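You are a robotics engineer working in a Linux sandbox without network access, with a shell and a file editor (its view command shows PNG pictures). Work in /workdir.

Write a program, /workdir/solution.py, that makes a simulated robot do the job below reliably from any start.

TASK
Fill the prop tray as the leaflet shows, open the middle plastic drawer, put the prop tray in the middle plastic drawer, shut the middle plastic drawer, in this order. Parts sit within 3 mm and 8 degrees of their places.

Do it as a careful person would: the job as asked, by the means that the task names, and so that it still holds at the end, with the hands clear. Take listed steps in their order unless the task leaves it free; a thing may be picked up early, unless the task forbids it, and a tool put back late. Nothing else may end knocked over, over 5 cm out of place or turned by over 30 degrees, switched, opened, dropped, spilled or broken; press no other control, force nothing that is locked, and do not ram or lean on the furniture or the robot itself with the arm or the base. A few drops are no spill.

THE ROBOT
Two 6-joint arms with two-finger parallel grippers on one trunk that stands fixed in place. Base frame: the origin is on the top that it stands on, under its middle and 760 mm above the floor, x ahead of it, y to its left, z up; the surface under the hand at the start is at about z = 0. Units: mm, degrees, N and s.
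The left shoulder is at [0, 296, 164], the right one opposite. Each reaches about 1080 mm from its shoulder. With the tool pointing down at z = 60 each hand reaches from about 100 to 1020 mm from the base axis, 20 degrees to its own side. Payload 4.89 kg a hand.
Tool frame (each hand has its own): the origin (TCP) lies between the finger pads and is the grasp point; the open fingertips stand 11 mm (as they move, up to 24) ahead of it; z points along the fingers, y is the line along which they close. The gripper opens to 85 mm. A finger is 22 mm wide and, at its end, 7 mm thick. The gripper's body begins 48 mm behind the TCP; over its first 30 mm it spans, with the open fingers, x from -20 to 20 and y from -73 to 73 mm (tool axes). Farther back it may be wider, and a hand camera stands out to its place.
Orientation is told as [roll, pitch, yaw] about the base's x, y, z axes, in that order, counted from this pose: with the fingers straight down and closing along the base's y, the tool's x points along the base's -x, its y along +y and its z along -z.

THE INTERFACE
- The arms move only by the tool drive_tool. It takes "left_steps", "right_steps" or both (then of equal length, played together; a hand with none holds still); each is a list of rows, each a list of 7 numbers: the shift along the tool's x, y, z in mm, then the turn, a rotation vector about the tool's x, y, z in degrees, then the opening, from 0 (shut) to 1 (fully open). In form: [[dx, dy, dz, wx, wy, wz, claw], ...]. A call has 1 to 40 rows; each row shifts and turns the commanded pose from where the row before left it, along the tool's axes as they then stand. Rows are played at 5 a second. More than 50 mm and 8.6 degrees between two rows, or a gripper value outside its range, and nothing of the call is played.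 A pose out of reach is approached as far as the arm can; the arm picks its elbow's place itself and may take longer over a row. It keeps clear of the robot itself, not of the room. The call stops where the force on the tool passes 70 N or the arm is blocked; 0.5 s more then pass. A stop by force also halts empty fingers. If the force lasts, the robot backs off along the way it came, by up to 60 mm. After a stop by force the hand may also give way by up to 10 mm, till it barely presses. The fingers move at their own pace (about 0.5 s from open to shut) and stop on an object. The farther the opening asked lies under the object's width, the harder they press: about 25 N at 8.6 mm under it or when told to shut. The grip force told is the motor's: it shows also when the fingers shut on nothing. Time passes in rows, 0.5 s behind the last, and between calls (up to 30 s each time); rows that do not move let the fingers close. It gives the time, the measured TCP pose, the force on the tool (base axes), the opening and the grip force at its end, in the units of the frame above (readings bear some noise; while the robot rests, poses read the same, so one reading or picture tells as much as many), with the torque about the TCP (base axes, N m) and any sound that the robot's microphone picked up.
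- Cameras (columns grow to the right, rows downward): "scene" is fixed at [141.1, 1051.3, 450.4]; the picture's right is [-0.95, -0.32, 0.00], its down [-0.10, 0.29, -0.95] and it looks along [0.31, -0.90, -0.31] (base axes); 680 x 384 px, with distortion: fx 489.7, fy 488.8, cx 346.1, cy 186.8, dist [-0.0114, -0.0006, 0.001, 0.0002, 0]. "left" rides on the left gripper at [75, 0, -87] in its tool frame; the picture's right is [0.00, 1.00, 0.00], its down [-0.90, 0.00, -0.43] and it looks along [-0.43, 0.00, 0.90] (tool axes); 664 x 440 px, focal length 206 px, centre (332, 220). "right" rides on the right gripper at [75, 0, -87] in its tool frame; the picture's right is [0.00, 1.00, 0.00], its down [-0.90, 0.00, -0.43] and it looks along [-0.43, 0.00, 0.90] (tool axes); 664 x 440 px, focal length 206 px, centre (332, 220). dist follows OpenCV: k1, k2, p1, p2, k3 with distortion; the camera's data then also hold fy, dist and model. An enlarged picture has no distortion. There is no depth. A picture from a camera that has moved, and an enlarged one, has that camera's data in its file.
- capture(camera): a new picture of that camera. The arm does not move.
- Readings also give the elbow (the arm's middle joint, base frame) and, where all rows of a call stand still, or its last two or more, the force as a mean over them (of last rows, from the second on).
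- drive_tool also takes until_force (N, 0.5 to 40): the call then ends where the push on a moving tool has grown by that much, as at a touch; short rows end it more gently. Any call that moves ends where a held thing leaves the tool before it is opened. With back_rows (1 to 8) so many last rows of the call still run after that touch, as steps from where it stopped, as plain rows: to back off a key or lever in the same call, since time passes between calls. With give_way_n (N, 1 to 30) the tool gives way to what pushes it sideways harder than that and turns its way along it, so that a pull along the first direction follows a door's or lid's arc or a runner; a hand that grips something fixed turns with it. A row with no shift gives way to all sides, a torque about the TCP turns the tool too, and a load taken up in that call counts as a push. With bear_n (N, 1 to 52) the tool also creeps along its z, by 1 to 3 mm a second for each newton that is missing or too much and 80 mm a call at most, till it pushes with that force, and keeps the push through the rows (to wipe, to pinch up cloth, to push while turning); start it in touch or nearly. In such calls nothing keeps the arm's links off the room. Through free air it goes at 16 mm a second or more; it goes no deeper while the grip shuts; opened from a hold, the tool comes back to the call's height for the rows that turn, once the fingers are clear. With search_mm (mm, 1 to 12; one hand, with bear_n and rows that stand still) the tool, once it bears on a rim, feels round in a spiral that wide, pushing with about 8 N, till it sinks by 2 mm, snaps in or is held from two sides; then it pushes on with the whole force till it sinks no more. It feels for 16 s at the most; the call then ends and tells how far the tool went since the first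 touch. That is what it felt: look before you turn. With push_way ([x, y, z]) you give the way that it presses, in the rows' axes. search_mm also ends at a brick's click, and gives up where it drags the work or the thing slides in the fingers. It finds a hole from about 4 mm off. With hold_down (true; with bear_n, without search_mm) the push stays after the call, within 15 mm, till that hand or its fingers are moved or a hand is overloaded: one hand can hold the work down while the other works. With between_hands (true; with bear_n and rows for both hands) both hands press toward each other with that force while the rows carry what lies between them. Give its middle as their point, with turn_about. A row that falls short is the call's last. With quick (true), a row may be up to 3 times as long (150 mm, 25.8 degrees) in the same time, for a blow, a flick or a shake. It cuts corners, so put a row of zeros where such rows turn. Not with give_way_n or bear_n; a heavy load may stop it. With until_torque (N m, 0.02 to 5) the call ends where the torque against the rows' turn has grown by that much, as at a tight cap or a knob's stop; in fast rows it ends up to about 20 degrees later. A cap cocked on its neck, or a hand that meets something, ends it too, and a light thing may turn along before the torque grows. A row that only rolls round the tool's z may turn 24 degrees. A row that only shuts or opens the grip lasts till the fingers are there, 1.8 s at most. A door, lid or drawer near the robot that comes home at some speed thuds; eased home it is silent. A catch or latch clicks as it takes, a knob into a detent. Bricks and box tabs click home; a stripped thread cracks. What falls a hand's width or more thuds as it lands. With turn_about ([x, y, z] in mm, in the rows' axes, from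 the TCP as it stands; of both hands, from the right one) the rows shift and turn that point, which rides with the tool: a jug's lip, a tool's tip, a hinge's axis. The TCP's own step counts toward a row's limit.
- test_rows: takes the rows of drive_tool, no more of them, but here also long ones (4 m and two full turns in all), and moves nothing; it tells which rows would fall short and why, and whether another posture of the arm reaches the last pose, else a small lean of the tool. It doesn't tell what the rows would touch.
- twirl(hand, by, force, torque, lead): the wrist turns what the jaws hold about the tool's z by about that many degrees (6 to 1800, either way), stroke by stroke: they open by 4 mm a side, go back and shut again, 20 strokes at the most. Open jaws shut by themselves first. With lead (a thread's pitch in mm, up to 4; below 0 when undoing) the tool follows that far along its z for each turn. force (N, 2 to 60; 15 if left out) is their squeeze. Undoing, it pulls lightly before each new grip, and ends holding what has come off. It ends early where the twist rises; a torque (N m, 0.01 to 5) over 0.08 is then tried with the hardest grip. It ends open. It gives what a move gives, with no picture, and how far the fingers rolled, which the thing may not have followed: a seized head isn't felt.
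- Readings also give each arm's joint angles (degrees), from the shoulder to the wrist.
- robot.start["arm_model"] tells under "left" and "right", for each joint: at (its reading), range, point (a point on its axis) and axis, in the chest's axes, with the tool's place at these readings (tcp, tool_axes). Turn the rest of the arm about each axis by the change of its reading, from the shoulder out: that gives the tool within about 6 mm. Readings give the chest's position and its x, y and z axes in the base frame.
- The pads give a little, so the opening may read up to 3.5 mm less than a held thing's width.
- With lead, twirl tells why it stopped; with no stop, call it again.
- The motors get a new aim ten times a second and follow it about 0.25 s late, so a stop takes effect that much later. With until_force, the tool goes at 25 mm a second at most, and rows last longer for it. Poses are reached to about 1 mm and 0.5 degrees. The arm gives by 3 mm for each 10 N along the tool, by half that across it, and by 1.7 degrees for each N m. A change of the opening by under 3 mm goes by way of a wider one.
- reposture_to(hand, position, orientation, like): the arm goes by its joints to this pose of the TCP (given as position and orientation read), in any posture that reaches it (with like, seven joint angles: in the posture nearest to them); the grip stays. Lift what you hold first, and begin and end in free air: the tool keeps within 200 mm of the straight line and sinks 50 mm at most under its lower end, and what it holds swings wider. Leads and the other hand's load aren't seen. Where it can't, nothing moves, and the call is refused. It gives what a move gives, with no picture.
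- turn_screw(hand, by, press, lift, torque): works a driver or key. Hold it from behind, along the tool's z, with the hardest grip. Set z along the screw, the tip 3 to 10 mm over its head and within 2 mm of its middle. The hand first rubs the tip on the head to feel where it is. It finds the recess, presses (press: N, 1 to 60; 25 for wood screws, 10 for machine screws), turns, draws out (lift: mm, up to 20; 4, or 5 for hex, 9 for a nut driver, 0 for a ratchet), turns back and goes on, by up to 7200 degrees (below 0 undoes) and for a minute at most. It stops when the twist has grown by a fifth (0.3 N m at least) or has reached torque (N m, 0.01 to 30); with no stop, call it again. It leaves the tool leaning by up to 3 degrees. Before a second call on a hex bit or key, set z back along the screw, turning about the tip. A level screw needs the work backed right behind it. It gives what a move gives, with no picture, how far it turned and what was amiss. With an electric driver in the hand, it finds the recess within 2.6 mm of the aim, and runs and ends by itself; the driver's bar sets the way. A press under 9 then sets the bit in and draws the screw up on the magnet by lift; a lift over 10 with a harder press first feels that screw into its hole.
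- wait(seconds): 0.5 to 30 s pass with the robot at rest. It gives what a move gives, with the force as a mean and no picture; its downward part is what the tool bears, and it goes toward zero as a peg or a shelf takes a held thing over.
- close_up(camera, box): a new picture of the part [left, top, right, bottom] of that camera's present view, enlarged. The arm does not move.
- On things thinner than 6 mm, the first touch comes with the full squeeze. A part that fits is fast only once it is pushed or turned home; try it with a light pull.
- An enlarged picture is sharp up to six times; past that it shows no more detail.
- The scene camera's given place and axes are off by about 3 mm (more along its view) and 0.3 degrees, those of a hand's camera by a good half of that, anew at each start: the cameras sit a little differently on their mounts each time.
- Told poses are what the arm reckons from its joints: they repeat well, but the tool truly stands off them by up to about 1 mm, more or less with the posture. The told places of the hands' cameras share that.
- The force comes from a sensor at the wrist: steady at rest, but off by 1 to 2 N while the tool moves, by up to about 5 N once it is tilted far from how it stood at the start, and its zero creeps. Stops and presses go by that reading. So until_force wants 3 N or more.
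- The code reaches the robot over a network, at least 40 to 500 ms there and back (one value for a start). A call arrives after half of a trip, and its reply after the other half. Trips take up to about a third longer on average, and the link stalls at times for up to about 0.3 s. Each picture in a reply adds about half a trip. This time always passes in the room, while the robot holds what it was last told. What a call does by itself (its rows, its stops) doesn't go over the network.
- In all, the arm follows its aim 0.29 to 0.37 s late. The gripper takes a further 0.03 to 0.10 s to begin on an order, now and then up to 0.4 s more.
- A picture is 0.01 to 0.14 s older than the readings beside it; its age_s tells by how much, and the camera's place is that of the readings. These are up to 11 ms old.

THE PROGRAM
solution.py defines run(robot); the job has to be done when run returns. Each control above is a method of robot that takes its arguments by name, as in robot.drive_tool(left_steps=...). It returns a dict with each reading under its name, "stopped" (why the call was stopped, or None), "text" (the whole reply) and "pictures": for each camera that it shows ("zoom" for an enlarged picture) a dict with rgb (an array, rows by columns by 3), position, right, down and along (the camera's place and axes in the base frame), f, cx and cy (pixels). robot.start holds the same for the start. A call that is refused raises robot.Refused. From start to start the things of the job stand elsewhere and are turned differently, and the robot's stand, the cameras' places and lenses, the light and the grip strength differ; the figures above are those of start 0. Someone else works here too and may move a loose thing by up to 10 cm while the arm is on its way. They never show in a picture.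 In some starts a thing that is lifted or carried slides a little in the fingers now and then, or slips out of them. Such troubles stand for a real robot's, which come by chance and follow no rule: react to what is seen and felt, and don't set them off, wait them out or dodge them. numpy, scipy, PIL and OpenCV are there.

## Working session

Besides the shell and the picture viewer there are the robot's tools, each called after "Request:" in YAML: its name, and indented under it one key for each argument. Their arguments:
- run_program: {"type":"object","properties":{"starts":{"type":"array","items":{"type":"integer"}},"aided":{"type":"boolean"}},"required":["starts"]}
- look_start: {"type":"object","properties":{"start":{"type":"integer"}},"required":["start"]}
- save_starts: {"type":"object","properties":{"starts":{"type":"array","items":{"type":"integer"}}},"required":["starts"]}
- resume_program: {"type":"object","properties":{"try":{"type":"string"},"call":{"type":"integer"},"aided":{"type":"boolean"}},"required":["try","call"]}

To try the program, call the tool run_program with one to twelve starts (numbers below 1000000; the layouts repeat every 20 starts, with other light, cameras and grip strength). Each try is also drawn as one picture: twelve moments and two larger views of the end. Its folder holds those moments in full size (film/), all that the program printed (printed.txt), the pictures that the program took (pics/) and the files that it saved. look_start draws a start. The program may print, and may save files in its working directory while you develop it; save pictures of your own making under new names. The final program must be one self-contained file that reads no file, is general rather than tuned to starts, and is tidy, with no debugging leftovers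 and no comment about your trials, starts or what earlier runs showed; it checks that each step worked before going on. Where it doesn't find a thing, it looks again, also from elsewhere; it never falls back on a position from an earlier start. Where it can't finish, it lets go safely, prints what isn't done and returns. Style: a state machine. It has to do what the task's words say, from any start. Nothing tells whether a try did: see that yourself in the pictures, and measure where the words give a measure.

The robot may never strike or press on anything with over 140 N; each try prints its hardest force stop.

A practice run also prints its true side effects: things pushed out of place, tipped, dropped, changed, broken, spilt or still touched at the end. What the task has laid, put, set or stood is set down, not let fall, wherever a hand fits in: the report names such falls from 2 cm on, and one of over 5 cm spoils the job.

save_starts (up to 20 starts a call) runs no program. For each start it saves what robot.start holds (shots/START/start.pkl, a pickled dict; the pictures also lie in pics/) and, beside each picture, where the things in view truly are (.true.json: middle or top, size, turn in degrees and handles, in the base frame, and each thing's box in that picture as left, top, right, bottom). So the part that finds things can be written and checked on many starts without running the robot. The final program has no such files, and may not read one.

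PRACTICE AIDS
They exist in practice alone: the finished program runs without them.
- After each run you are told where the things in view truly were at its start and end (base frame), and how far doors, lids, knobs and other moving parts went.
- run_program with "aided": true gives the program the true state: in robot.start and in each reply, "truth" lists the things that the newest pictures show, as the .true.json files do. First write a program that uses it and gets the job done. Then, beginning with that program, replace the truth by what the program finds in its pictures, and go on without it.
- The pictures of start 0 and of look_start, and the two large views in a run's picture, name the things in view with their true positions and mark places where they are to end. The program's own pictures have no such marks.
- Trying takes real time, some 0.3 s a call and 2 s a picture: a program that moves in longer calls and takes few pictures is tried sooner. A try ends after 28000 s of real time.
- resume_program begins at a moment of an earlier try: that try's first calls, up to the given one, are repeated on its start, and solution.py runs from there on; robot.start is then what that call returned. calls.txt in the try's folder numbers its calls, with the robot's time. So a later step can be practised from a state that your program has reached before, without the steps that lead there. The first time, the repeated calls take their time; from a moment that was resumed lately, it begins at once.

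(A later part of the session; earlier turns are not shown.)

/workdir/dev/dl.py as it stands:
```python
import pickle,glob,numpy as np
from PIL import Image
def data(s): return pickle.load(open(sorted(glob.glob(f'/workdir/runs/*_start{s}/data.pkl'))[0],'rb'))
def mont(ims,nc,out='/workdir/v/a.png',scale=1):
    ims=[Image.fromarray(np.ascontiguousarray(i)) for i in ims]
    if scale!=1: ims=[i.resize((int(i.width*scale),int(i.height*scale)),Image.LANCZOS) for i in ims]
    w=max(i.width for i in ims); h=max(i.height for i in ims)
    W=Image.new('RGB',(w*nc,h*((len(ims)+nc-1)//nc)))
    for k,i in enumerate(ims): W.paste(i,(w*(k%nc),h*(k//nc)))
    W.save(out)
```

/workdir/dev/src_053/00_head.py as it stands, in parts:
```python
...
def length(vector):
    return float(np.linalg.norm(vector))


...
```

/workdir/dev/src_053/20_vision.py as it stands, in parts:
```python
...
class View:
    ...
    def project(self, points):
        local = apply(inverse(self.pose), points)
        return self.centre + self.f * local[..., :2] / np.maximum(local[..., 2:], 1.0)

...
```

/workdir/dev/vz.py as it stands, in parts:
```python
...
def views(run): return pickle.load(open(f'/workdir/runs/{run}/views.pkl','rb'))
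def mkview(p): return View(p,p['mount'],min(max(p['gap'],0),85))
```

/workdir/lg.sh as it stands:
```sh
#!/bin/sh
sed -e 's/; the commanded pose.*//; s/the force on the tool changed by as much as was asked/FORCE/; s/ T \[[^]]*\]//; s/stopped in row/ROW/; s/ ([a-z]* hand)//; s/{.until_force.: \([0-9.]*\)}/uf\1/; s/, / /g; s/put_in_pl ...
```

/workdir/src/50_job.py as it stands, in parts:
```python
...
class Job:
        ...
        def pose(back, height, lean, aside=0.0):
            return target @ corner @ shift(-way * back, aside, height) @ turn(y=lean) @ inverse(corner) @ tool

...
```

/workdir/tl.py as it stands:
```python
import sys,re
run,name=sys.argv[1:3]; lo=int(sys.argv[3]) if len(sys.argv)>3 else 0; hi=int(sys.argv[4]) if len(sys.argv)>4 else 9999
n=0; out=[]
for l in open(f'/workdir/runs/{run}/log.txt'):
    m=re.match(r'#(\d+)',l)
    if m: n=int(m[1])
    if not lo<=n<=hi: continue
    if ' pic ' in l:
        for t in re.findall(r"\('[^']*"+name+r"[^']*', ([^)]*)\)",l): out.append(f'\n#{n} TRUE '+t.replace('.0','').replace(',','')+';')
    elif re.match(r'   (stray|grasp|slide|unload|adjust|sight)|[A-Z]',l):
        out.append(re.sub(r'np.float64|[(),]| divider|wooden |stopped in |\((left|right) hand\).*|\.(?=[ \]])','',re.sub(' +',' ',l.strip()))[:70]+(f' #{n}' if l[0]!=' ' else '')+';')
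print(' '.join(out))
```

```bash
cd /workdir && cat src/10_shapes.py src/25_find.py
```

```text
# ---------------------------------------------------------------- the things of the job

def box(xs, ys, zs):
    return np.array(list(itertools.product(xs, ys, zs)), float).reshape(-1, 3)


def block(long, wide, high):
    return box((-long / 2, long / 2), (-wide / 2, wide / 2), (-high / 2, high / 2))


def lathe(*profile):
    """Points on a body turned about its x axis, from (x, radius) pairs."""
    angles = np.linspace(0, 2 * np.pi, 36, endpoint=False)
    return np.array([(x, r * np.cos(a), r * np.sin(a)) for x, r in profile for a in angles])


def lying(pitch, *hulls):
    """A tapered body as it lies: its axis rises toward the thick end."""
    return tuple(apply(shift(20) @ turn(y=-pitch) @ shift(-20), hull) for hull in hulls)


def upright(*profile):
    """Points on a body turned about its z axis, from (z, radius) pairs."""
    return lathe(*profile)[:, [1, 2, 0]]


@dataclass(frozen=True, eq=False)
class Kind:
    """A kind of thing.  Its frame sits in its middle, with x along it and z up."""
    name: str
    size: tuple
    paint: str           # the colour class that shows it (see View.paint)
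    hulls: tuple         # convex pieces that make up its outline
    period: float = 360  # it looks the same after a turn by this much about z
    grip_x: float = 0.0  # where along it the fingers take it
    grip_z: float = 0.0  # how high over its middle the fingertips end
    width: float = 0.0   # its width there
    settle: float = 0.0  # how far it settles along x when it is let go, since its thin end droops in the fingers

    @property
    def points(self):
        return np.vstack(self.hulls)

    @property
    def body(self):
        """Its points and the ground under them."""
        return np.vstack([self.points, self.points * (1, 1, 0) - self.size[2] / 2 * UP])


LONG = Kind("long divider", (123, 3, 20), "white", (block(123, 3, 20),), 180, 0, -4, 3)
SHORT = Kind("short divider", (77, 3, 20), "white", (block(77, 3, 20),), 180, 0, -4, 3)
PEPPER = Kind("pepper", (102, 45, 45), "red", lying(
    4.8, lathe((-50.5, 4), (-49.7, 9), (-48.3, 11.8), (-46.3, 13.7), (-41, 15.8), (-33, 17.2), (-17, 18.9),
               (-2, 20.3), (14, 22.5), (21.5, 23.1), (29, 22.8), (37, 21), (39.5, 18.8), (41.5, 14))),
    360, 6, -3.5, 42.6)
EGGPLANT = Kind("eggplant", (91, 32, 31), "violet", lying(
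    4.1, lathe((-38, 5), (-35, 7.5), (-28, 10.2), (-14, 12.2), (0, 13.7), (21, 15.5), (28, 15.4), (35, 14.4),
               (38.2, 13.8), (40.7, 12.1), (42.7, 9.8), (44.2, 5.8), (45.2, 1)),
    lathe((-45.3, 2.5), (-44, 3.8), (-38, 5))),
    360, 16, -2.5, 31.3, -1.8)
CARROT = Kind("carrot", (114, 40, 40), "carrot", lying(
    12.7, lathe((-59.3, 0.6), (-58.3, 2.2), (-56.8, 3.2), (-54.8, 4.1), (-28, 11), (-9, 15.6), (0, 17.7),
                (9, 19.2), (19, 20), (24, 19.1), (28, 17.8), (32, 14), (34, 10)),
    lathe((34, 6), (40, 7), (50, 10.2), (54, 9.5), (57, 5))),
    360, 16, -3, 40, -1.8)
LEMON = Kind("lemon", (70, 51, 51), "yellow", (
    lathe((-31, 7.8), (-28.5, 12), (-25.5, 15.8), (-20.5, 19.8), (-15.5, 22.5), (-10, 24.1), (-5, 25),
          (0, 25.3), (5, 25), (10, 24.1), (15.5, 22.5), (20.5, 19.8), (25.5, 15.6), (28.5, 11.7), (31, 7.8)),
    lathe((-35, 1), (-34.3, 3.8), (-33, 5.8), (-31, 7.8), (31, 7.8), (33, 5.8), (34.3, 3.8), (35, 1))),
    180, 0, -5, 51)
BAR = Kind("wooden bar", (62, 32, 15), "blue", (
    np.vstack([block(61.8, 31.8, 10), block(60.3, 30.3, 13.4), block(57, 27, 15)]),), 180, 0, 2.5, 32)
POD = Kind("coffee pod", (46, 46, 44), "lid", (upright((22, 22.6)),), 1, 0, 0, 45)
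DIVIDERS = (LONG, SHORT)
BULKY = (PEPPER, CARROT, POD, LEMON)  # they stand high enough out of their cells to be taken out again
TOPPLED = {kind: Kind(kind.name, (kind.size[0], 20, 3), "white", (block(kind.size[0], 20, 3),), 180, 0, -1, 20)
           for kind in DIVIDERS}  # dividers that lie on their side
STRIPS = (*DIVIDERS, *TOPPLED.values())
TOPPLED[BAR] = Kind(BAR.name, (62, 15, 32), "blue", (BAR.points[:, (0, 2, 1)],), 180, 0, 0, 15)
TOPPLED[POD] = Kind(POD.name, (46, 38, 44), "cup", tuple(
    apply(turn(y=65), hull) for hull in (upright((-22, 16.5), (22, 21)), POD.points)), 360, 0, 0, 41)
RIGHTING = {TOPPLED[BAR]: shift(z=1) @ turn(x=35),  # from there it tips onto its face
            TOPPLED[POD]: shift(z=-3) @ turn(y=-65)}

TRAY_FLOOR, TRAY_RIM, RACK_TOP = 4.0, 22.0, 12.0
TRAY_BODY = (box((-106, 106), (-88, 88), (0, TRAY_RIM)),)  # its frame lies in its underside
TAB_BODY = box((19, 27), (-26, 26), (TRAY_RIM, 56))        # the tray is carried by it
TRAY_WALLS = (*(box((x - 1.5, x + 1.5), (-88, 88), (0, TRAY_RIM)) for x in (-104.5, 23, 104.5)),
              *(box((x, 106), (y - 1.5, y + 1.5), (0, TRAY_RIM)) for x, y in ((-106, -86.5), (23, 28.8), (-106, 86.5))))
RACK_BODY = (box((-69, 69), (-63.5, 63.5), (0, RACK_TOP)),)
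LEAFLET_SHEET = (np.vstack([box((0,), (-212, 212), (0,)), box((153,), (-212, 212), (259,))]),)
LEAFLET_STAND = np.vstack([*LEAFLET_SHEET, box((190,), (-212, 212), (0,))])
CABINET_SHELL = np.array([  # its frame lies on the table under the handles, and x is the way that drawers shut
    (min(x + back, 329), side * max(y - inset, 0), z)
    for x, y in ((16.1, 0), (17.5, 62), (21.8, 124.5), (25.5, 133.2), (34, 137), (317, 137), (329, 124.5))
    for z, back, inset in ((28.6, -1.7, 3.2), (281.8, 0, 0), (287.7, 3.2, 3.2)) for side in (-1, 1)])
LOW_HANDLE, HANDLE, TOP_HANDLE = (np.array([
    (21 - (26 - inset) * np.cos(a), (54 - inset) * np.sin(a), top - drop)
    for a in np.radians(range(-90, 91, 10)) for inset, drop in ((0, 10), (3, 0))]) for top in (105, 186, 267))
CABINET_BODY = (CABINET_SHELL, LOW_HANDLE, HANDLE, TOP_HANDLE)
DRAWER_RIM = np.array([(x, side * y, 184) for x, y in ((17.9, 108.4), (21.3, 116.3), (29.2, 119.7), (260, 119.7))
                       for side in (-1, 1)])

FULL_GAP = 85.0


def tip_reach(gap):
    """How far the fingertips stand ahead of the TCP: they swing forward as they close."""
    return np.sqrt(57.5 ** 2 - (gap / 2 - 5.5) ** 2) - 33


def finger_pads(gap):
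    """The two pads in the tool's frame: plates with rounded tips."""
    tip, corner = tip_reach(gap), 4.7
    edge = [(10.9, tip - 37.5)] + [(10.9 - corner * (1 - np.cos(a)), tip - corner * (1 - np.sin(a)))
                                   for a in np.radians([0, 22.5, 45, 67.5, 90])]
    pad = np.array([(way * x, y, z) for x, z in edge for way in (-1, 1) for y in (gap / 2, gap / 2 + 6.5)])
    return pad, pad * (1, -1, 1)


# ---------------------------------------------------------------- finding things

def mesh(xs, ys):
    return box(xs, ys, (0,)).reshape(len(xs), len(ys), 3)


CELL = 5.0
GRID = mesh(np.arange(40, 1100, CELL), np.arange(-900, 900, CELL))  # the table top


def chart(views, paint, z, grid):
    """A map from above: where the point at height z shows the paint in every view that sees it."""
    shown, seen = np.ones(grid.shape[:2], np.float32), np.zeros(grid.shape[:2], bool)
    for view in views:
        pixels = view.project(grid + z * UP)
        visible = view.sample(view.open, pixels) > 0.99
        shown = np.where(visible, np.minimum(shown, view.sample(view.paint(paint), pixels)), shown)
        seen |= visible
    return np.where(seen, shown, np.float32(0.5))


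def frame(xs, ys, z, count=5):
    """Points round a level rectangle."""
    return np.vstack([box(np.linspace(*xs, count), ys, (z,)), box(xs, np.linspace(*ys, count)[1:-1], (z,))])


def scan(views, paint, inside, outside, yaws, grid=GRID, least=0.3):
    """Poses that put the inside points on the paint and the outside points off it, the likeliest first."""
    probes = [(point, 1 / len(inside)) for point in inside] + [(point, -1 / len(outside)) for point in outside]
    rim, cell, (rows, columns) = 90, length(grid[1, 0] - grid[0, 0]), grid.shape[:2]
    charts = {z: np.pad(chart(views, paint, z, grid), rim) for z in {point[2] for point, _ in probes}}
    found = []
    for yaw in yaws:
        score, spin = np.zeros((rows, columns), np.float32), turn(z=yaw)
        for point, weight in probes:
            i, j = np.round(apply(spin, point)[:2] / cell).astype(int) + rim
            score += weight * charts[point[2]][i:i + rows, j:j + columns]
        best = np.unravel_index(score.argmax(), score.shape)
        found.append((score[best], flat(*grid[best][:2], yaw)))
    return [pose for score, pose in sorted(found, key=lambda item: -item[0]) if score > least]


def best_fit(views, hulls, paint, starts, least, **options):
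    """The pose that fits best from any of the starts, or None if its support is under `least`."""
    fits = [fit_outline(views, hulls, paint, start, **options) for start in starts]
    fits = [fit for fit in fits if fit.support >= least and fit.seen > 0.12]
    return max(fits, key=lambda fit: fit.support).pose if fits else None


def find_cabinet(views):
    inside = box((35, 120), (-122, -60, 0, 60, 122), (40, 160, 270))
    outside = np.vstack([box((-5,), np.linspace(-120, 120, 7), (30,)), box((20,), (-150, 150), (30, 160, 270)),
                         box((70, 120), (-155, 155), (30, 270))])
    starts = scan(views, "white", inside, outside, range(-110, 111, 5))[:3]
    return best_fit(views, CABINET_BODY, "white", starts, 0.35, reach=25)


def find_leaflet(views):
    inside = np.vstack([box((z * 153 / 259,), np.linspace(-200, 200, 7), (z,)) for z in (10, 110, 245)])
    outside = np.vstack([box((z * 153 / 259,), (-235, 235), (z,)) for z in (10, 110, 245)]
                        + [box((-20,), np.linspace(-200, 200, 5), (10, 110))])
    starts = scan(views, "white", inside, outside, range(-90, 91, 5))[:3]
    return best_fit(views, LEAFLET_SHEET, "white", starts, 0.3, reach=25, within=3)


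def find_rack(views):
    inside = box(np.linspace(-56, 56, 5), np.linspace(-56, 56, 6), (12,))
    starts = scan(views, "wood", inside, frame((-82, 82), (-78, 78), 12), range(0, 180, 6))[:4]
    return best_fit(views, RACK_BODY, "wood", starts, 0.4, reach=12)


def spine_contrast(views, tray):
    """How plainly the tray's off-centre spine shows where this pose has it."""
    strip = apply(tray, box(np.arange(13, 34), (-75, -65, -55, -45, 45, 55, 65, 75), (22,))).reshape(21, 8, 3)
    total = 0.0
    for view in views:
        pixels = view.project(strip)
        if view.sample(view.open, pixels).min() > 0.99:
            total += np.median(view.sample(view.shades["blueness"], pixels), axis=1).std()
    return total


def fit_tray(views, start, hidden=(), slack=ON_TABLE):
    """Fit the tray's rim; the foot of its wall is lost in shadow."""
    return fit_outline(views, TRAY_BODY, "coolness", start, slack, 12, hidden, above=TRAY_RIM - 1)


def find_tray(views, known=None):
    """The tray on the table.  Its outline is the same after a half turn: the spine or the known pose decides."""
    starts = scan(views, "thing", frame((-98, 98), (-80, 80), 15, 7), frame((-122, 122), (-104, 104), 15),
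                  range(0, 180, 6))[:3]
    tray = best_fit(views, TRAY_BODY, "slate", starts, 0.5 if known is None else 0.28, reach=15)  # toys hide its rim
    if tray is None:
        return None
    both = (tray, tray @ turn(z=180))
    if known is None:
        whole = [view for view in views if view.sample(view.open, view.project(apply(tray, TRAY_BODY[0]))).min() > 0.99]
        return max(both, key=lambda pose: spine_contrast(whole or views, pose))
    return max(both, key=lambda pose: pose[:3, 0] @ known[:3, 0])


def top_face(kind):
    return (kind.points[kind.points[:, 2] > 0],)


def fit_part(views, kind, start, slack=ON_TABLE, reach=8.0, hidden=()):
    """Fit a divider's bright top face, or a toy's outline; its shadowed foot counts only if little else shows."""
    if kind in STRIPS:
        return fit_outline(views, top_face(kind), "blueness", start, slack, reach, hidden, 0.6)
    if kind is POD:
        fits = [fit_outline(views, kind.hulls, paint, start, (*slack[:5], 0), reach, hidden, 1.2)
                for paint in ("lid", "blueness")]
        return max(fits, key=lambda fit: fit.support)
    fit = fit_outline(views, kind.hulls, kind.paint, start, slack, reach, hidden, 1.2, 4 - kind.size[2] / 2)
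    return fit if fit.seen > 0.1 else fit_outline(views, kind.hulls, kind.paint, start, slack, reach, hidden, 2)


def overlap(view, kind, pose, patch, hidden):
    """How well a pose explains a patch of paint, from 0 to 1; the blurred edge does not count."""
    cover = view.cover(kind.hulls, pose) & view.open & ~hidden
    core, halo = ndimage.binary_erosion(cover, iterations=2), ndimage.binary_dilation(cover)
    return (core & patch).sum() / max(core.sum(), 1) * (halo & patch).sum() / patch.sum()


def find_toys(views, kind, screens):
    """The poses of the toys of a kind that lie on the table; `screens` are hulls that hide or mimic them."""
    found, height = [], kind.size[2] / 2
    for view in views:
        hidden = view.cover(screens, grow=1)
        paint = ndimage.binary_fill_holes(ndimage.binary_closing(view.paint(kind.paint))) & view.open & ~hidden
        _, labels, stats, _ = cv2.connectedComponentsWithStats(paint.astype(np.uint8))
        for label in np.flatnonzero(stats[1:, cv2.CC_STAT_AREA] >= 20) + 1:
            patch = labels == label
            spots = view.lift(np.argwhere(patch)[:, ::-1], height + kind.points[:, 2].mean())[:, :2]
            middle, area = spots.mean(axis=0), cv2.contourArea(cv2.convexHull(spots.astype(np.float32)))
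            if not 0.25 < area / (kind.size[0] * kind.size[1]) < 2.5 or length(middle) > 1100:
                continue
            axis = np.linalg.eigh(np.cov(spots.T))[1][:, 1]
            for extra in {360: (0, 180), 180: (0, 60, 120), 1: (0,)}[kind.period]:
                start = flat(*middle, np.degrees(np.arctan2(axis[1], axis[0])) + extra, height)
                fit = fit_part([view], kind, start, reach=14, hidden=screens)
                merit = fit.support * overlap(view, kind, fit.pose, patch, hidden)
                if merit > 0.5:
                    steepness = (view.pose[2, 3] - height) / apart(view.pose, fit.pose)
                    found.append((merit * steepness * min(fit.seen, 0.5), fit.pose))
    poses = []
    for _, pose in sorted(found, key=lambda item: -item[0]):
        if all(apart(pose, other) > 35 for other in poses):
            poses.append(pose)
    return poses


def fit_divider(views, kind, start, slack=(3, 3, 0, 0, 0, 2), reach=4.0, hidden=()):
    """Fit a divider that stands on edge, beginning at the brightest line near the start."""
    lines = apply(start, box(np.linspace(-0.4, 0.4, 15) * kind.size[0], np.arange(-24, 25) * reach / 12, (10,)))
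    profile = sum(np.median(view.sample(view.shades["blueness"], view.project(lines.reshape(15, -1, 3))), axis=0)
                  for view in views)
    ridge = -ndimage.gaussian_filter1d(profile, 15 / reach, order=2)[12:-12]
    return fit_part(views, kind, start @ shift(y=(ridge.argmax() - 12) * reach / 12), slack, reach, hidden)


def find_dividers(view, rack):
    """The kinds and poses of the dividers that stand in the rack."""
    found = []
    for y in (-45, 0, 45):
        for kind in (LONG, SHORT):
            fit = fit_divider([view], kind, rack @ shift(0, y, 22), reach=6)
            if fit.support > 0.8 and fit.seen > 0.7:
                found.append((kind, fit.pose))
                break
    return found


def is_tray_wall(tray, pose):
    """Whether what looks like a standing divider is one of the tray's own walls."""
    top = apply(inverse(tray) @ pose, box((-20, 20), (0,), (10,)))
    return any(between(top, wall.min(axis=0), wall.max(axis=0) + 5 * UP).all() for wall in TRAY_WALLS)


def find_stray(views, kind, spot, tray, screens, others):
    """The form and pose of a part near a spot, or None.  It may lie on, behind or beside the hulls of `others`."""
    grid, found = mesh(*(np.arange(at - 170, at + 170, 1.5) for at in spot[:2])), []
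    for view in views:
        shown = ndimage.binary_dilation(view.paint(kind.paint), iterations=8)
        view.open &= ~view.cover(screens, grow=1) & (shown | ~view.cover(others, grow=1))
    for form, floor in itertools.product({kind, TOPPLED.get(kind, kind)}, (0, TRAY_FLOOR, RACK_TOP, TRAY_RIM, 32)):
        face = top_face(form)[0] if form in STRIPS else form.points
        middle, (x, y, _) = floor + form.size[2] / 2, np.array(form.size) / 2
        z = middle + face[:, 2].mean()
        inside = box(np.linspace(3 - x, x - 3, 12), {-y // 2 + 1, 0, y // 2}, (z,))
        outside = frame((-x - 4, x + 4), (-y - 4, y + 4), z, 6)
        poses = scan(views, form.paint, inside, outside, range(0, min(form.period, 180), 2), grid, 0.1)
        starts = poses[:2]
        for pose in poses:
            if all(abs(wrap(askew(pose, start), 180)) > 25 for start in starts):
                starts.append(pose)
        for pose, extra in itertools.product(starts, range(0, form.period, 180)):
            level = fit_part(views, form, pose @ flat(0, 0, extra, middle), reach=min(2 * y, 10))
            free = fit_part(views, form, level.pose, (30, 30, 10, 15 * (kind in TOPPLED), 10, 30), min(2 * y, 8))
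            found += [(fit.support * min(1, fit.seen + 0.5) + bonus, form, fit.pose)
                      for fit, bonus in ((level, 0.06), (free, 0))
                      if not (form in DIVIDERS and is_tray_wall(tray, fit.pose))]
    merit, form, pose = max(found, key=lambda item: item[0], default=(0, None, None))
    print("   stray", [(round(m, 2), f.size[2], *np.round(p[:3, 3], 1)) for m, f, p in sorted(found, key=lambda item: -item[0])[:1]])
    return (form, shift(z=max(0, form.size[2] / 2 - pose[2, 3])) @ pose) if merit > 0.6 else None
```

```bash
cd /workdir && grep -E '^#(19[0-9]|2[0-7][0-9]) pic' runs/054_start84/log.txt | cut -c1-40 | tr '\n' ';'; cat dev/vz.py | head -60; grep -n 'def paint' -A32 src/20_vision.py
```

```text
#196 pic inspect/locate_tray ('coffee po;#198 pic search;#200 pic search;#202 pic search;#204 pic pick/sight;#208 pic inspect/locate_tray;#210 pic search;#212 pic search;#214 pic search;#216 pic pick/sight;#220 pic inspect/locate_tray;#222 pic search;#224 pic search;#226 pic search;#228 pic pick/sight;#232 pic inspect/locate_tray;#234 pic search;#236 pic search;#238 pic search;#248 pic inspect/locate_tray ('prop tray;#251 pic search;#253 pic search;#255 pic search;#257 pic pick/sight;#272 pic inspect/locate_tray ('coffee po;#275 pic search;#277 pic search;#279 pic search;import glob as _g
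for _f in sorted(_g.glob('/workdir/src/*.py')): exec(compile(open(_f).read(),_f,'exec'))
exec(open('/workdir/dev/dl.py').read())
np.set_printoptions(precision=2,suppress=True,linewidth=220)
def draw(view,items,img=None):
    img=(view.rgb*255).astype(np.uint8).copy() if img is None else img
    for hulls,pose in items:
        pts,_=outline(view,hulls,pose,1.0)
        for u,v in np.round(view.project(pts)).astype(int):
            if 0<=u<img.shape[1] and 0<=v<img.shape[0]: img[v,u]=(0,255,255)
    return img
def tpose(t,z=None): return flat(*t['centre'][:2],t['yaw'],t['centre'][2] if z is None else z)
def six(T): return np.r_[T[:3,3],rotation_of(T)]
STARTS=sorted({int(f.split('start')[1].split('/')[0]) for f in _g.glob('/workdir/runs/*_start*/data.pkl')})
def drawfit(view,hulls,paint,pose,reach=4,img=None,tol=1.2):
    img=(view.rgb*255).astype(np.uint8).copy() if img is None else img
    pts,n=outline(view,hulls,pose,1.5); px=view.project(pts); k=view.sample(view.open,px)>.99
    if not k.any(): return img
    o,ok=find_edges(view,paint,px[k],n[k],reach)
    for (u,v),a,b in zip(px[k],o,ok): cv2.circle(img,(int(round(u)),int(round(v))),1,(255,0,255) if not b else (0,255,0) if abs(a)<tol else (255,0,0) if a>0 else (0,128,255),-1)
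    return img
def mounts(D): return {h:fit_mount(D[h+'_fing1']).pose for h in HANDS}
KINDS={'carrot':CARROT,'eggplant':EGGPLANT,'lemon':LEMON,'pod':POD,'pepper':PEPPER,'bar':BAR}
def cabpose(T):
    d=[t for t in T if t['name']=='middle plastic drawer'][0]; i=[t for t in T if t['name']=='middle plastic drawer inside']
    v=np.array(d['centre'][:2])-d['handles'][0][:2]
    return flat(*d['handles'][0][:2],np.degrees(np.arctan2(v[1],v[0])))
def shot_truth(s):
    import json
    out=[]
    for f in _g.glob(f'/workdir/shots/{s%20}/pics/*.true.json'):
        j=json.load(open(f)); j=j['things'] if isinstance(j,dict) else j
        for t in j:
            t.pop('box',None)
            if t not in out: out.append(t)
    return out
def views(run): return pickle.load(open(f'/workdir/runs/{run}/views.pkl','rb'))
def mkview(p): return View(p,p['mount'],min(max(p['gap'],0),85))
57:    def paint(self, name):
58-        return self._paints[name]
59-
60-    def _gripper_mask(self, gap):
61-        tip, half = tip_reach(gap), gap / 2
62-        back = np.vstack([box((-8, 8), (half, half + 13), (tip - 7,)), box((-12, 12), (half, half + 16), (tip - 38,))])
63-        links = np.vstack([box((-20, 20), (half, half + 34), (tip - 39,)), box((-20, 20), (8, 75), (-70,))])
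64-        pieces = [*finger_pads(gap), back, links, back * (1, -1, 1), links * (1, -1, 1),
65-                  box((-20, 25), (-40, 40), (-54, -70))]
66-        return self.cover(pieces, self.tool, 2 + self.f / 150)
67-
68-    def _classify(self):
69-        """Colour classes, judged against the table top nearby, since light and cameras differ."""
70-        hue, sat, val = cv2.split(cv2.cvtColor(self.rgb, cv2.COLOR_RGB2HSV))
71-        hue = wrap(hue - 140) + 140
72-        plain = between(hue, 28.5, 40) & between(sat, 0.5, 0.86) & (val > 0.25) & self.open
73-        d_hue, d_sat, d_val = (hue - self._local_mean(hue, plain, 33.5), sat - self._local_mean(sat, plain, 0.68),
74-                               val / self._local_mean(val, plain, 0.67))
75-        d_hue = np.where((val > 0.97) & (d_hue > 0), np.maximum(d_hue - 4, 0), d_hue)
76-        green = between(hue, 62, 175) & (sat > 0.3) & (val > 0.06)
77-        orange = between(d_hue, -20, -4.5) & (sat > 0.76) & (d_val > 0.4)
78-        table = between(d_hue, -6.5, 6) & (d_sat > -0.2) & (d_val > 0.25) & ~orange
79-        lid = between(d_hue, 2.5, 70) & between(sat, 0.25, 0.8) & ((d_val > 1.06) | between(d_hue, 7, 35))
80-        white = (sat < 0.3) & (d_val > 0.62)
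81-        return {
82-            "table": table,
83-            "thing": ~table,
84-            "carrot": orange | green,
85-            "red": between(hue, -18, 13) & (sat > 0.55) & (d_val > 0.25),
86-            "yellow": between(d_hue, 5, 28) & (sat > 0.8) & (d_val > 0.45),
87-            "lid": lid,
88-            "cup": lid | white,
89-            "blue": between(hue, 195, 224) & (sat > 0.55) & (d_val > 0.12),
```

```bash
cd /workdir && python3 tl.py 054_start86 'coffee pod' 275 700 | cut -c1-420
```

```text
adjust eggplant [-7.5 -4.6 -1.1]; 
#293 TRUE [361 23 31] 71 54; adjust eggplant [-6.7 -6.5 9.1]; ADJUST: row 1 right hand: the held thing left the tool #300; adjust eggplant [-8.1 -3.1 11.4]; 
#346 TRUE [361 23 31] 71 55; stray [0.9 44 359.4 22.3 31.8]; grasp coffee pod right 123 False 61 [359 22 32] [ 8 0 21]; sight [ 0.72 -0.1 0.69 0.77]; 
#369 TRUE [352 -110 20] -72 83; adjust pepper [-0.7 3.2 0.4]; adjust carrot [8.1 5.4 4.1]; adjust bar [-1.2 4.2 2.4]; adjust lemon [ 10.1 1.5 -10 ]; stray [0.88 44 351.9 -110.4 21.4]; slide 35 109 [0 0]; SLIDE_CLEAR: something is in the way of the fingertips #429; 
#434 TRUE [352 -113 20] -72 83; adjust lemon [ 0.9 -0.3 -7.4]; stray [0.86 44 352.1 -113.4 21.8]; slide 55 -13 [9 0]; SLIDE_CLEAR: something is in the way of the fingertips #459; 
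#464 TRUE [353 -112 20] -73 83; stray [0.95 44 352.6 -111.5 20.9]; grasp coffee pod right 269 False 47 [ 353 -111 22] [ 8 -0 30]; sight [ 0.91 -0.9 -6.74 0.47]; PICK: the coffee pod is not where it was #473; stray [0.93 44 352.7 -111.8 21.8]; slide 35 -11 [-9 0]; 
#494 TRUE [357 -116 20] -74 83; stray [0.89 44 355.9 -115.7 21.9]; SLIDE_CLEAR: the coffee pod cannot be got at #500; stray [0.96 44 355.9 -115.7 21.6]; grasp coffee pod right 276 False 61 [ 356 -116 22] [ 8 -0 26]; sight [ 0.86 -1.13 -6.94 0.46]; PICK: the coffee pod is not where it was #513; stray [0.94 44 356.1 -115.8 21.5]; grasp coffee pod right 445 False 47 [ 356 -116 22] [ 8 -0 26]; sight [ 0.73 -1.02 -5.96 0.
#560 TRUE [356 -110 20] -72 83; adjust lemon [ 0.5 0.1 -7.7]; stray [0.91 44 356.4 -111.1 21.3]; slide 35 -10 [0 0]; SLIDE_CLEAR: something is in the way of the fingertips #585; 
#590 TRUE [347 -79 20] -68 83; stray [0.92 44 346.3 -79.1 21.8]; grasp coffee pod right 130 False 61 [346 -79 22] [ 8 0 21]; sight [ 0.65 1.32 -0.1 0.69]; 
#614 TRUE [221 -148 22] -70 0; stray [1.03 44 219.6 -149.5 22.0]; grasp coffee pod right 8 True 65 [ 220 -149 22] [-0 0 22]; sight [0.65 0.67 0 1 ]; 
#629 TRUE [282 20 138] -127 0; 
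#631 TRUE [342 35 89] -127 0; 
#640 TRUE [341 35 26] -127 0; adjust lemon [-0.2 -0.5 6.8]; 
#668 TRUE [660 -277 233] 134 0; 
#676 TRUE [672 -301 149] 134 0; 
#697 TRUE [753 -490 149] 134 0; Not done: the lemon is not in its place #699;
```

```bash
cd /workdir && cat > /tmp/a.py <<'E'
exec(open('/workdir/dev/vz.py').read())
ims=[]
for run,ns,pos in (('054_start84',(198,200,202,204,216,257),(338,43,20)),('054_start86',(473,513),(353,-112,20))):
    V=views(run)
    for n in ns:
        v=mkview(V[n]); px=v.project(np.array([pos],float))[0]; r=int(v.f*55/length(v.pose[:3,3]-pos))
        im=(v.rgb*255).astype(np.uint8); im=cv2.copyMakeBorder(im,r,r,r,r,cv2.BORDER_CONSTANT)
        x,y=px.astype(int); ims.append(cv2.resize(im[y:y+2*r,x:x+2*r],(300,300),interpolation=cv2.INTER_CUBIC))
cv2.imwrite('v/a.png',np.vstack([np.hstack(ims[:4]),np.hstack(ims[4:])])[...,::-1])
E
python3 /tmp/a.py;  python3 tl.py 054_start86 'lemon' 400 700 | grep -oE '#[0-9]+ TRUE[^;]*|adjust lemon[^;]*' | tr '\n' ';'; ./lg.sh 054_start86 200 | grep -v '^     off' | sed -n '/^#640 /,$p' | grep -E 'sits lemon|state' | tr -s ' ' | tr '\n' ';'
```

```text
adjust lemon [ 10.1 1.5 -10 ];#418 TRUE [245 -26 30] -56 154;adjust lemon [ 0.9 -0.3 -7.4];#447 TRUE [244 -25 30] -49 154;adjust lemon [-0 -0.2 6 ];#542 TRUE [245 -25 30] -56 154;adjust lemon [ 0.5 0.1 -7.7];#573 TRUE [244 -25 30] -48 154;adjust lemon [-0.2 -0.5 6.8];#653 TRUE [244 -25 30] -56 154;#668 TRUE [604 -172 236] -155 165;#676 TRUE [616 -197 152] -155 165;#686 TRUE [618 -200 152] -156 172;#697 TRUE [698 -388 152] -156 172; sits lemon [-0.2 -0.46 6.84 0.72]; state ADJUST; state INSPECT; sits lemon [-0.02 -0.76 0.51 0.79]; state STOW; state INSPECT; sits lemon [ 9.09 -3.31 1.67 0.99]; state ROLL_BACK; state INSPECT; sits lemon [ 8.94 -0.34 0.63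 0.98]; state SHUT; state WITHDRAW;
```

View /workdir/v/a.png

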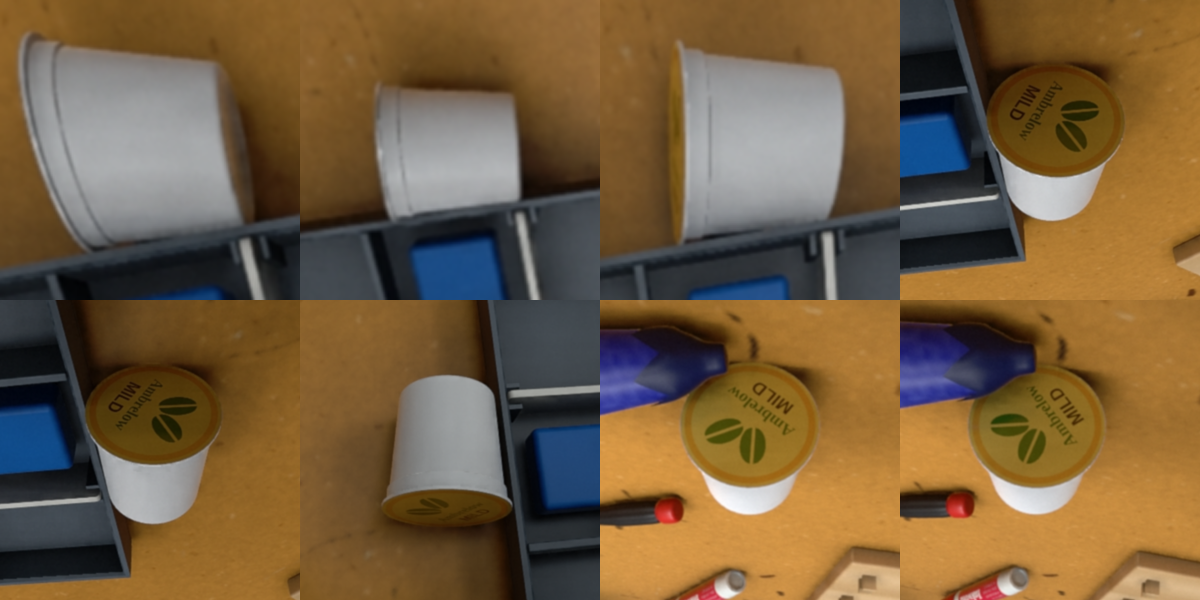

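```bash
cd /workdir && cat > /tmp/a.py <<'E'
exec(open('/workdir/dev/vz.py').read())
ims=[]
for run,ns,pos in (('054_start86',(293,418,447,653),(245,-25,30)),('054_start86',(676,),(616,-197,152)),('054_start86',(346,),(361,23,31)),('054_start86',(369,434),(352,-110,20))):
    V=views(run)
    for n in ns:
        v=mkview(V[n]); px=v.project(np.array([pos],float))[0]; r=int(v.f*60/length(v.pose[:3,3]-pos))
        im=(v.rgb*255).astype(np.uint8); im=cv2.copyMakeBorder(im,3*r,3*r,3*r,3*r,cv2.BORDER_CONSTANT)
        x,y=px.astype(int)+2*r; ims.append(cv2.resize(im[y:y+2*r,x:x+2*r],(300,300),interpolation=cv2.INTER_CUBIC))
cv2.imwrite('v/a.png',np.vstack([np.hstack(ims[:4]),np.hstack(ims[4:])])[...,::-1])
for run,n,lid,tab in (('054_start84',204,(324,25,23),(380,40,0)),('054_start84',216,(325,27,23),(380,40,0)),('054_start86',473,(359,-133,23),(400,-100,0)),('054_start86',513,(362,-137,23),(400,-100,0))):
    v=mkview(views(run)[n]); hsv=cv2.cvtColor(v.rgb,cv2.COLOR_RGB2HSV)
    for p in (lid,tab):
        x,y=v.project(np.array([p],float))[0].astype(int); r=int(v.f*12/length(v.pose[:3,3]-p))
        a=hsv[max(y-r,0):y+r,max(x-r,0):x+r].reshape(-1,3)
        if len(a): print(n,np.percentile(a,[20,50,80],axis=0).T.ravel())
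E
python3 /tmp/a.py; sed -n 89,175p src/20_vision.py
```

```text
204 [ 89.34 209.97 215.15   0.05   0.19   0.84   0.14   0.31   0.48]
204 [34.7  35.11 39.71  0.72  0.74  0.84  0.44  0.6   0.64]
216 [193.09 210.58 216.01   0.04   0.23   0.83   0.11   0.31   0.6 ]
216 [33.68 34.85 35.15  0.54  0.73  0.74  0.51  0.55  0.56]
473 [33.79 34.31 41.91  0.68  0.68  0.73  0.59  0.7   0.82]
473 [37.23 40.84 54.45  0.7   0.73  0.85  0.54  0.61  0.63]
513 [33.8  34.87 42.51  0.67  0.68  0.72  0.55  0.63  0.79]
513 [38.35 41.   51.98  0.7   0.73  0.85  0.49  0.57  0.58]
            "blue": between(hue, 195, 224) & (sat > 0.55) & (d_val > 0.12),
            "violet": between(hue, 226, 300) & (sat > 0.3) & (val > 0.04),
            "slate": (d_val < 0.92) & ((sat < 0.36) | (between(hue, 160, 226) & (sat < 0.55))),
            "pale": (d_sat < -0.14) & (d_val > 0.5),
            "wood": (d_sat < -0.14) & (d_val > 0.5) & (sat > 0.22),
            "white": white,
            "finger": (sat * d_val < 0.42) & (d_val < 0.75),
        }

    def _local_mean(self, channel, where, usual):
        def spread(image):
            return cv2.GaussianBlur(cv2.resize(image, (83, 55), interpolation=cv2.INTER_AREA), (0, 0), self.f / 50)
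        weight = where.astype(np.float32)
        typical = np.median(channel[where]) if where.sum() > 500 else usual
        mean = (spread(channel * weight) + 0.02 * typical) / (spread(weight) + 0.02)
        return cv2.resize(mean.astype(np.float32), self.shape[::-1])


# ---------------------------------------------------------------- fitting outlines

@dataclass
class Fit:
    pose: np.ndarray
    support: float  # the share of the visible outline that lies on an edge in the pictures
    seen: float     # the share of the outline that is visible


def outline(view, hulls, pose, spacing=2.0):
    """Points on the outline of convex pieces, with the outward normals in the picture."""
    polygons, found = [], []
    for hull in hulls:
        points = apply(pose, hull)
        pixels = view.project(points)
        order = cv2.convexHull(pixels.astype(np.float32), returnPoints=False).ravel()
        points, pixels = points[order], pixels[order]
        sides = np.roll(pixels, -1, axis=0) - pixels
        spans = np.linalg.norm(sides, axis=1) + 1e-9
        normals = sides[:, ::-1] * (1, -1) / spans[:, None]
        ends = np.cumsum(spans)
        step = max(spacing * view.f / length(points.mean(0) - view.pose[:3, 3]), 1.5, ends[-1] / 600)
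        marks = np.arange(step / 2, ends[-1], step)
        side = np.searchsorted(ends, marks)
        share = 1 - (ends[side] - marks) / spans[side]
        found.append((points[side] + share[:, None] * (np.roll(points, -1, axis=0) - points)[side], normals[side]))
        polygons.append((normals, np.sum(normals * pixels, axis=1)))
    kept = []
    for index, (points, normals) in enumerate(found):
        beside = view.project(points) + 0.3 * normals
        free = np.ones(len(points), bool)
        for walls, offsets in polygons[:index] + polygons[index + 1:]:
            free &= (beside @ walls.T - offsets).max(axis=1, initial=-1) > 0
        kept.append((points[free], normals[free]))
    return np.vstack([k[0] for k in kept]), np.vstack([k[1] for k in kept])


def peak_of(curves):
    """Where each row has its highest point, finer than a sample."""
    rows = np.arange(len(curves))
    best = 1 + np.argmax(curves[:, 1:-1], axis=1)
    before, at, after = (curves[rows, best + k] for k in (-1, 0, 1))
    return best + np.clip(0.5 * (after - before) / np.maximum(2 * at - before - after, 1e-9), -0.5, 0.5)


def find_edges(view, paint, pixels, normals, reach):
    """How far along each normal the paint ends, in pixels, and whether it does so within reach."""
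    steps = np.arange(-np.ceil(reach) - 5, np.ceil(reach) + 5.1, 0.5)
    lines = pixels[:, None] + steps[:, None] * normals[:, None]
    rows = np.arange(len(pixels))
    nearness = np.clip(1 - 0.4 * (steps / reach) ** 2, 0, None) * (np.abs(steps) < reach + 1)
    if paint in view.shades:
        fall = -ndimage.gaussian_filter1d(view.sample(view.shades[paint], lines), 1.2, axis=1, order=1)
        return steps[0] + peak_of(fall * nearness) / 2, (fall * nearness).max(axis=1) > 0.008
    fall = -ndimage.gaussian_filter1d(view.sample(view.paint(paint), lines), 4, axis=1, order=1, mode="nearest")
    rough = np.argmax(fall * nearness, axis=1)
    change = np.linalg.norm(ndimage.gaussian_filter1d(view.sample(view.tint, lines), 1.2, axis=1, order=1), axis=2)
    window = np.exp(-((steps - steps[rough][:, None]) / 3.5) ** 4)
    return steps[0] + peak_of(change * window) / 2, fall[rows, rough] > 0.05


ON_TABLE = (30, 30, 0, 0, 0, 30)  # how far a pose may be off: along, then about its own x, y and z


def fit_outline(views, hulls, paint, start, slack=ON_TABLE, reach=8.0, hidden=(), within=0.8, above=-np.inf):
    """Move a shape from its start pose until its outline lies on the edges in the views.

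    Left out are the parts that the `hidden` hulls cover and those lower than `above` in the shape's frame.
    """
```

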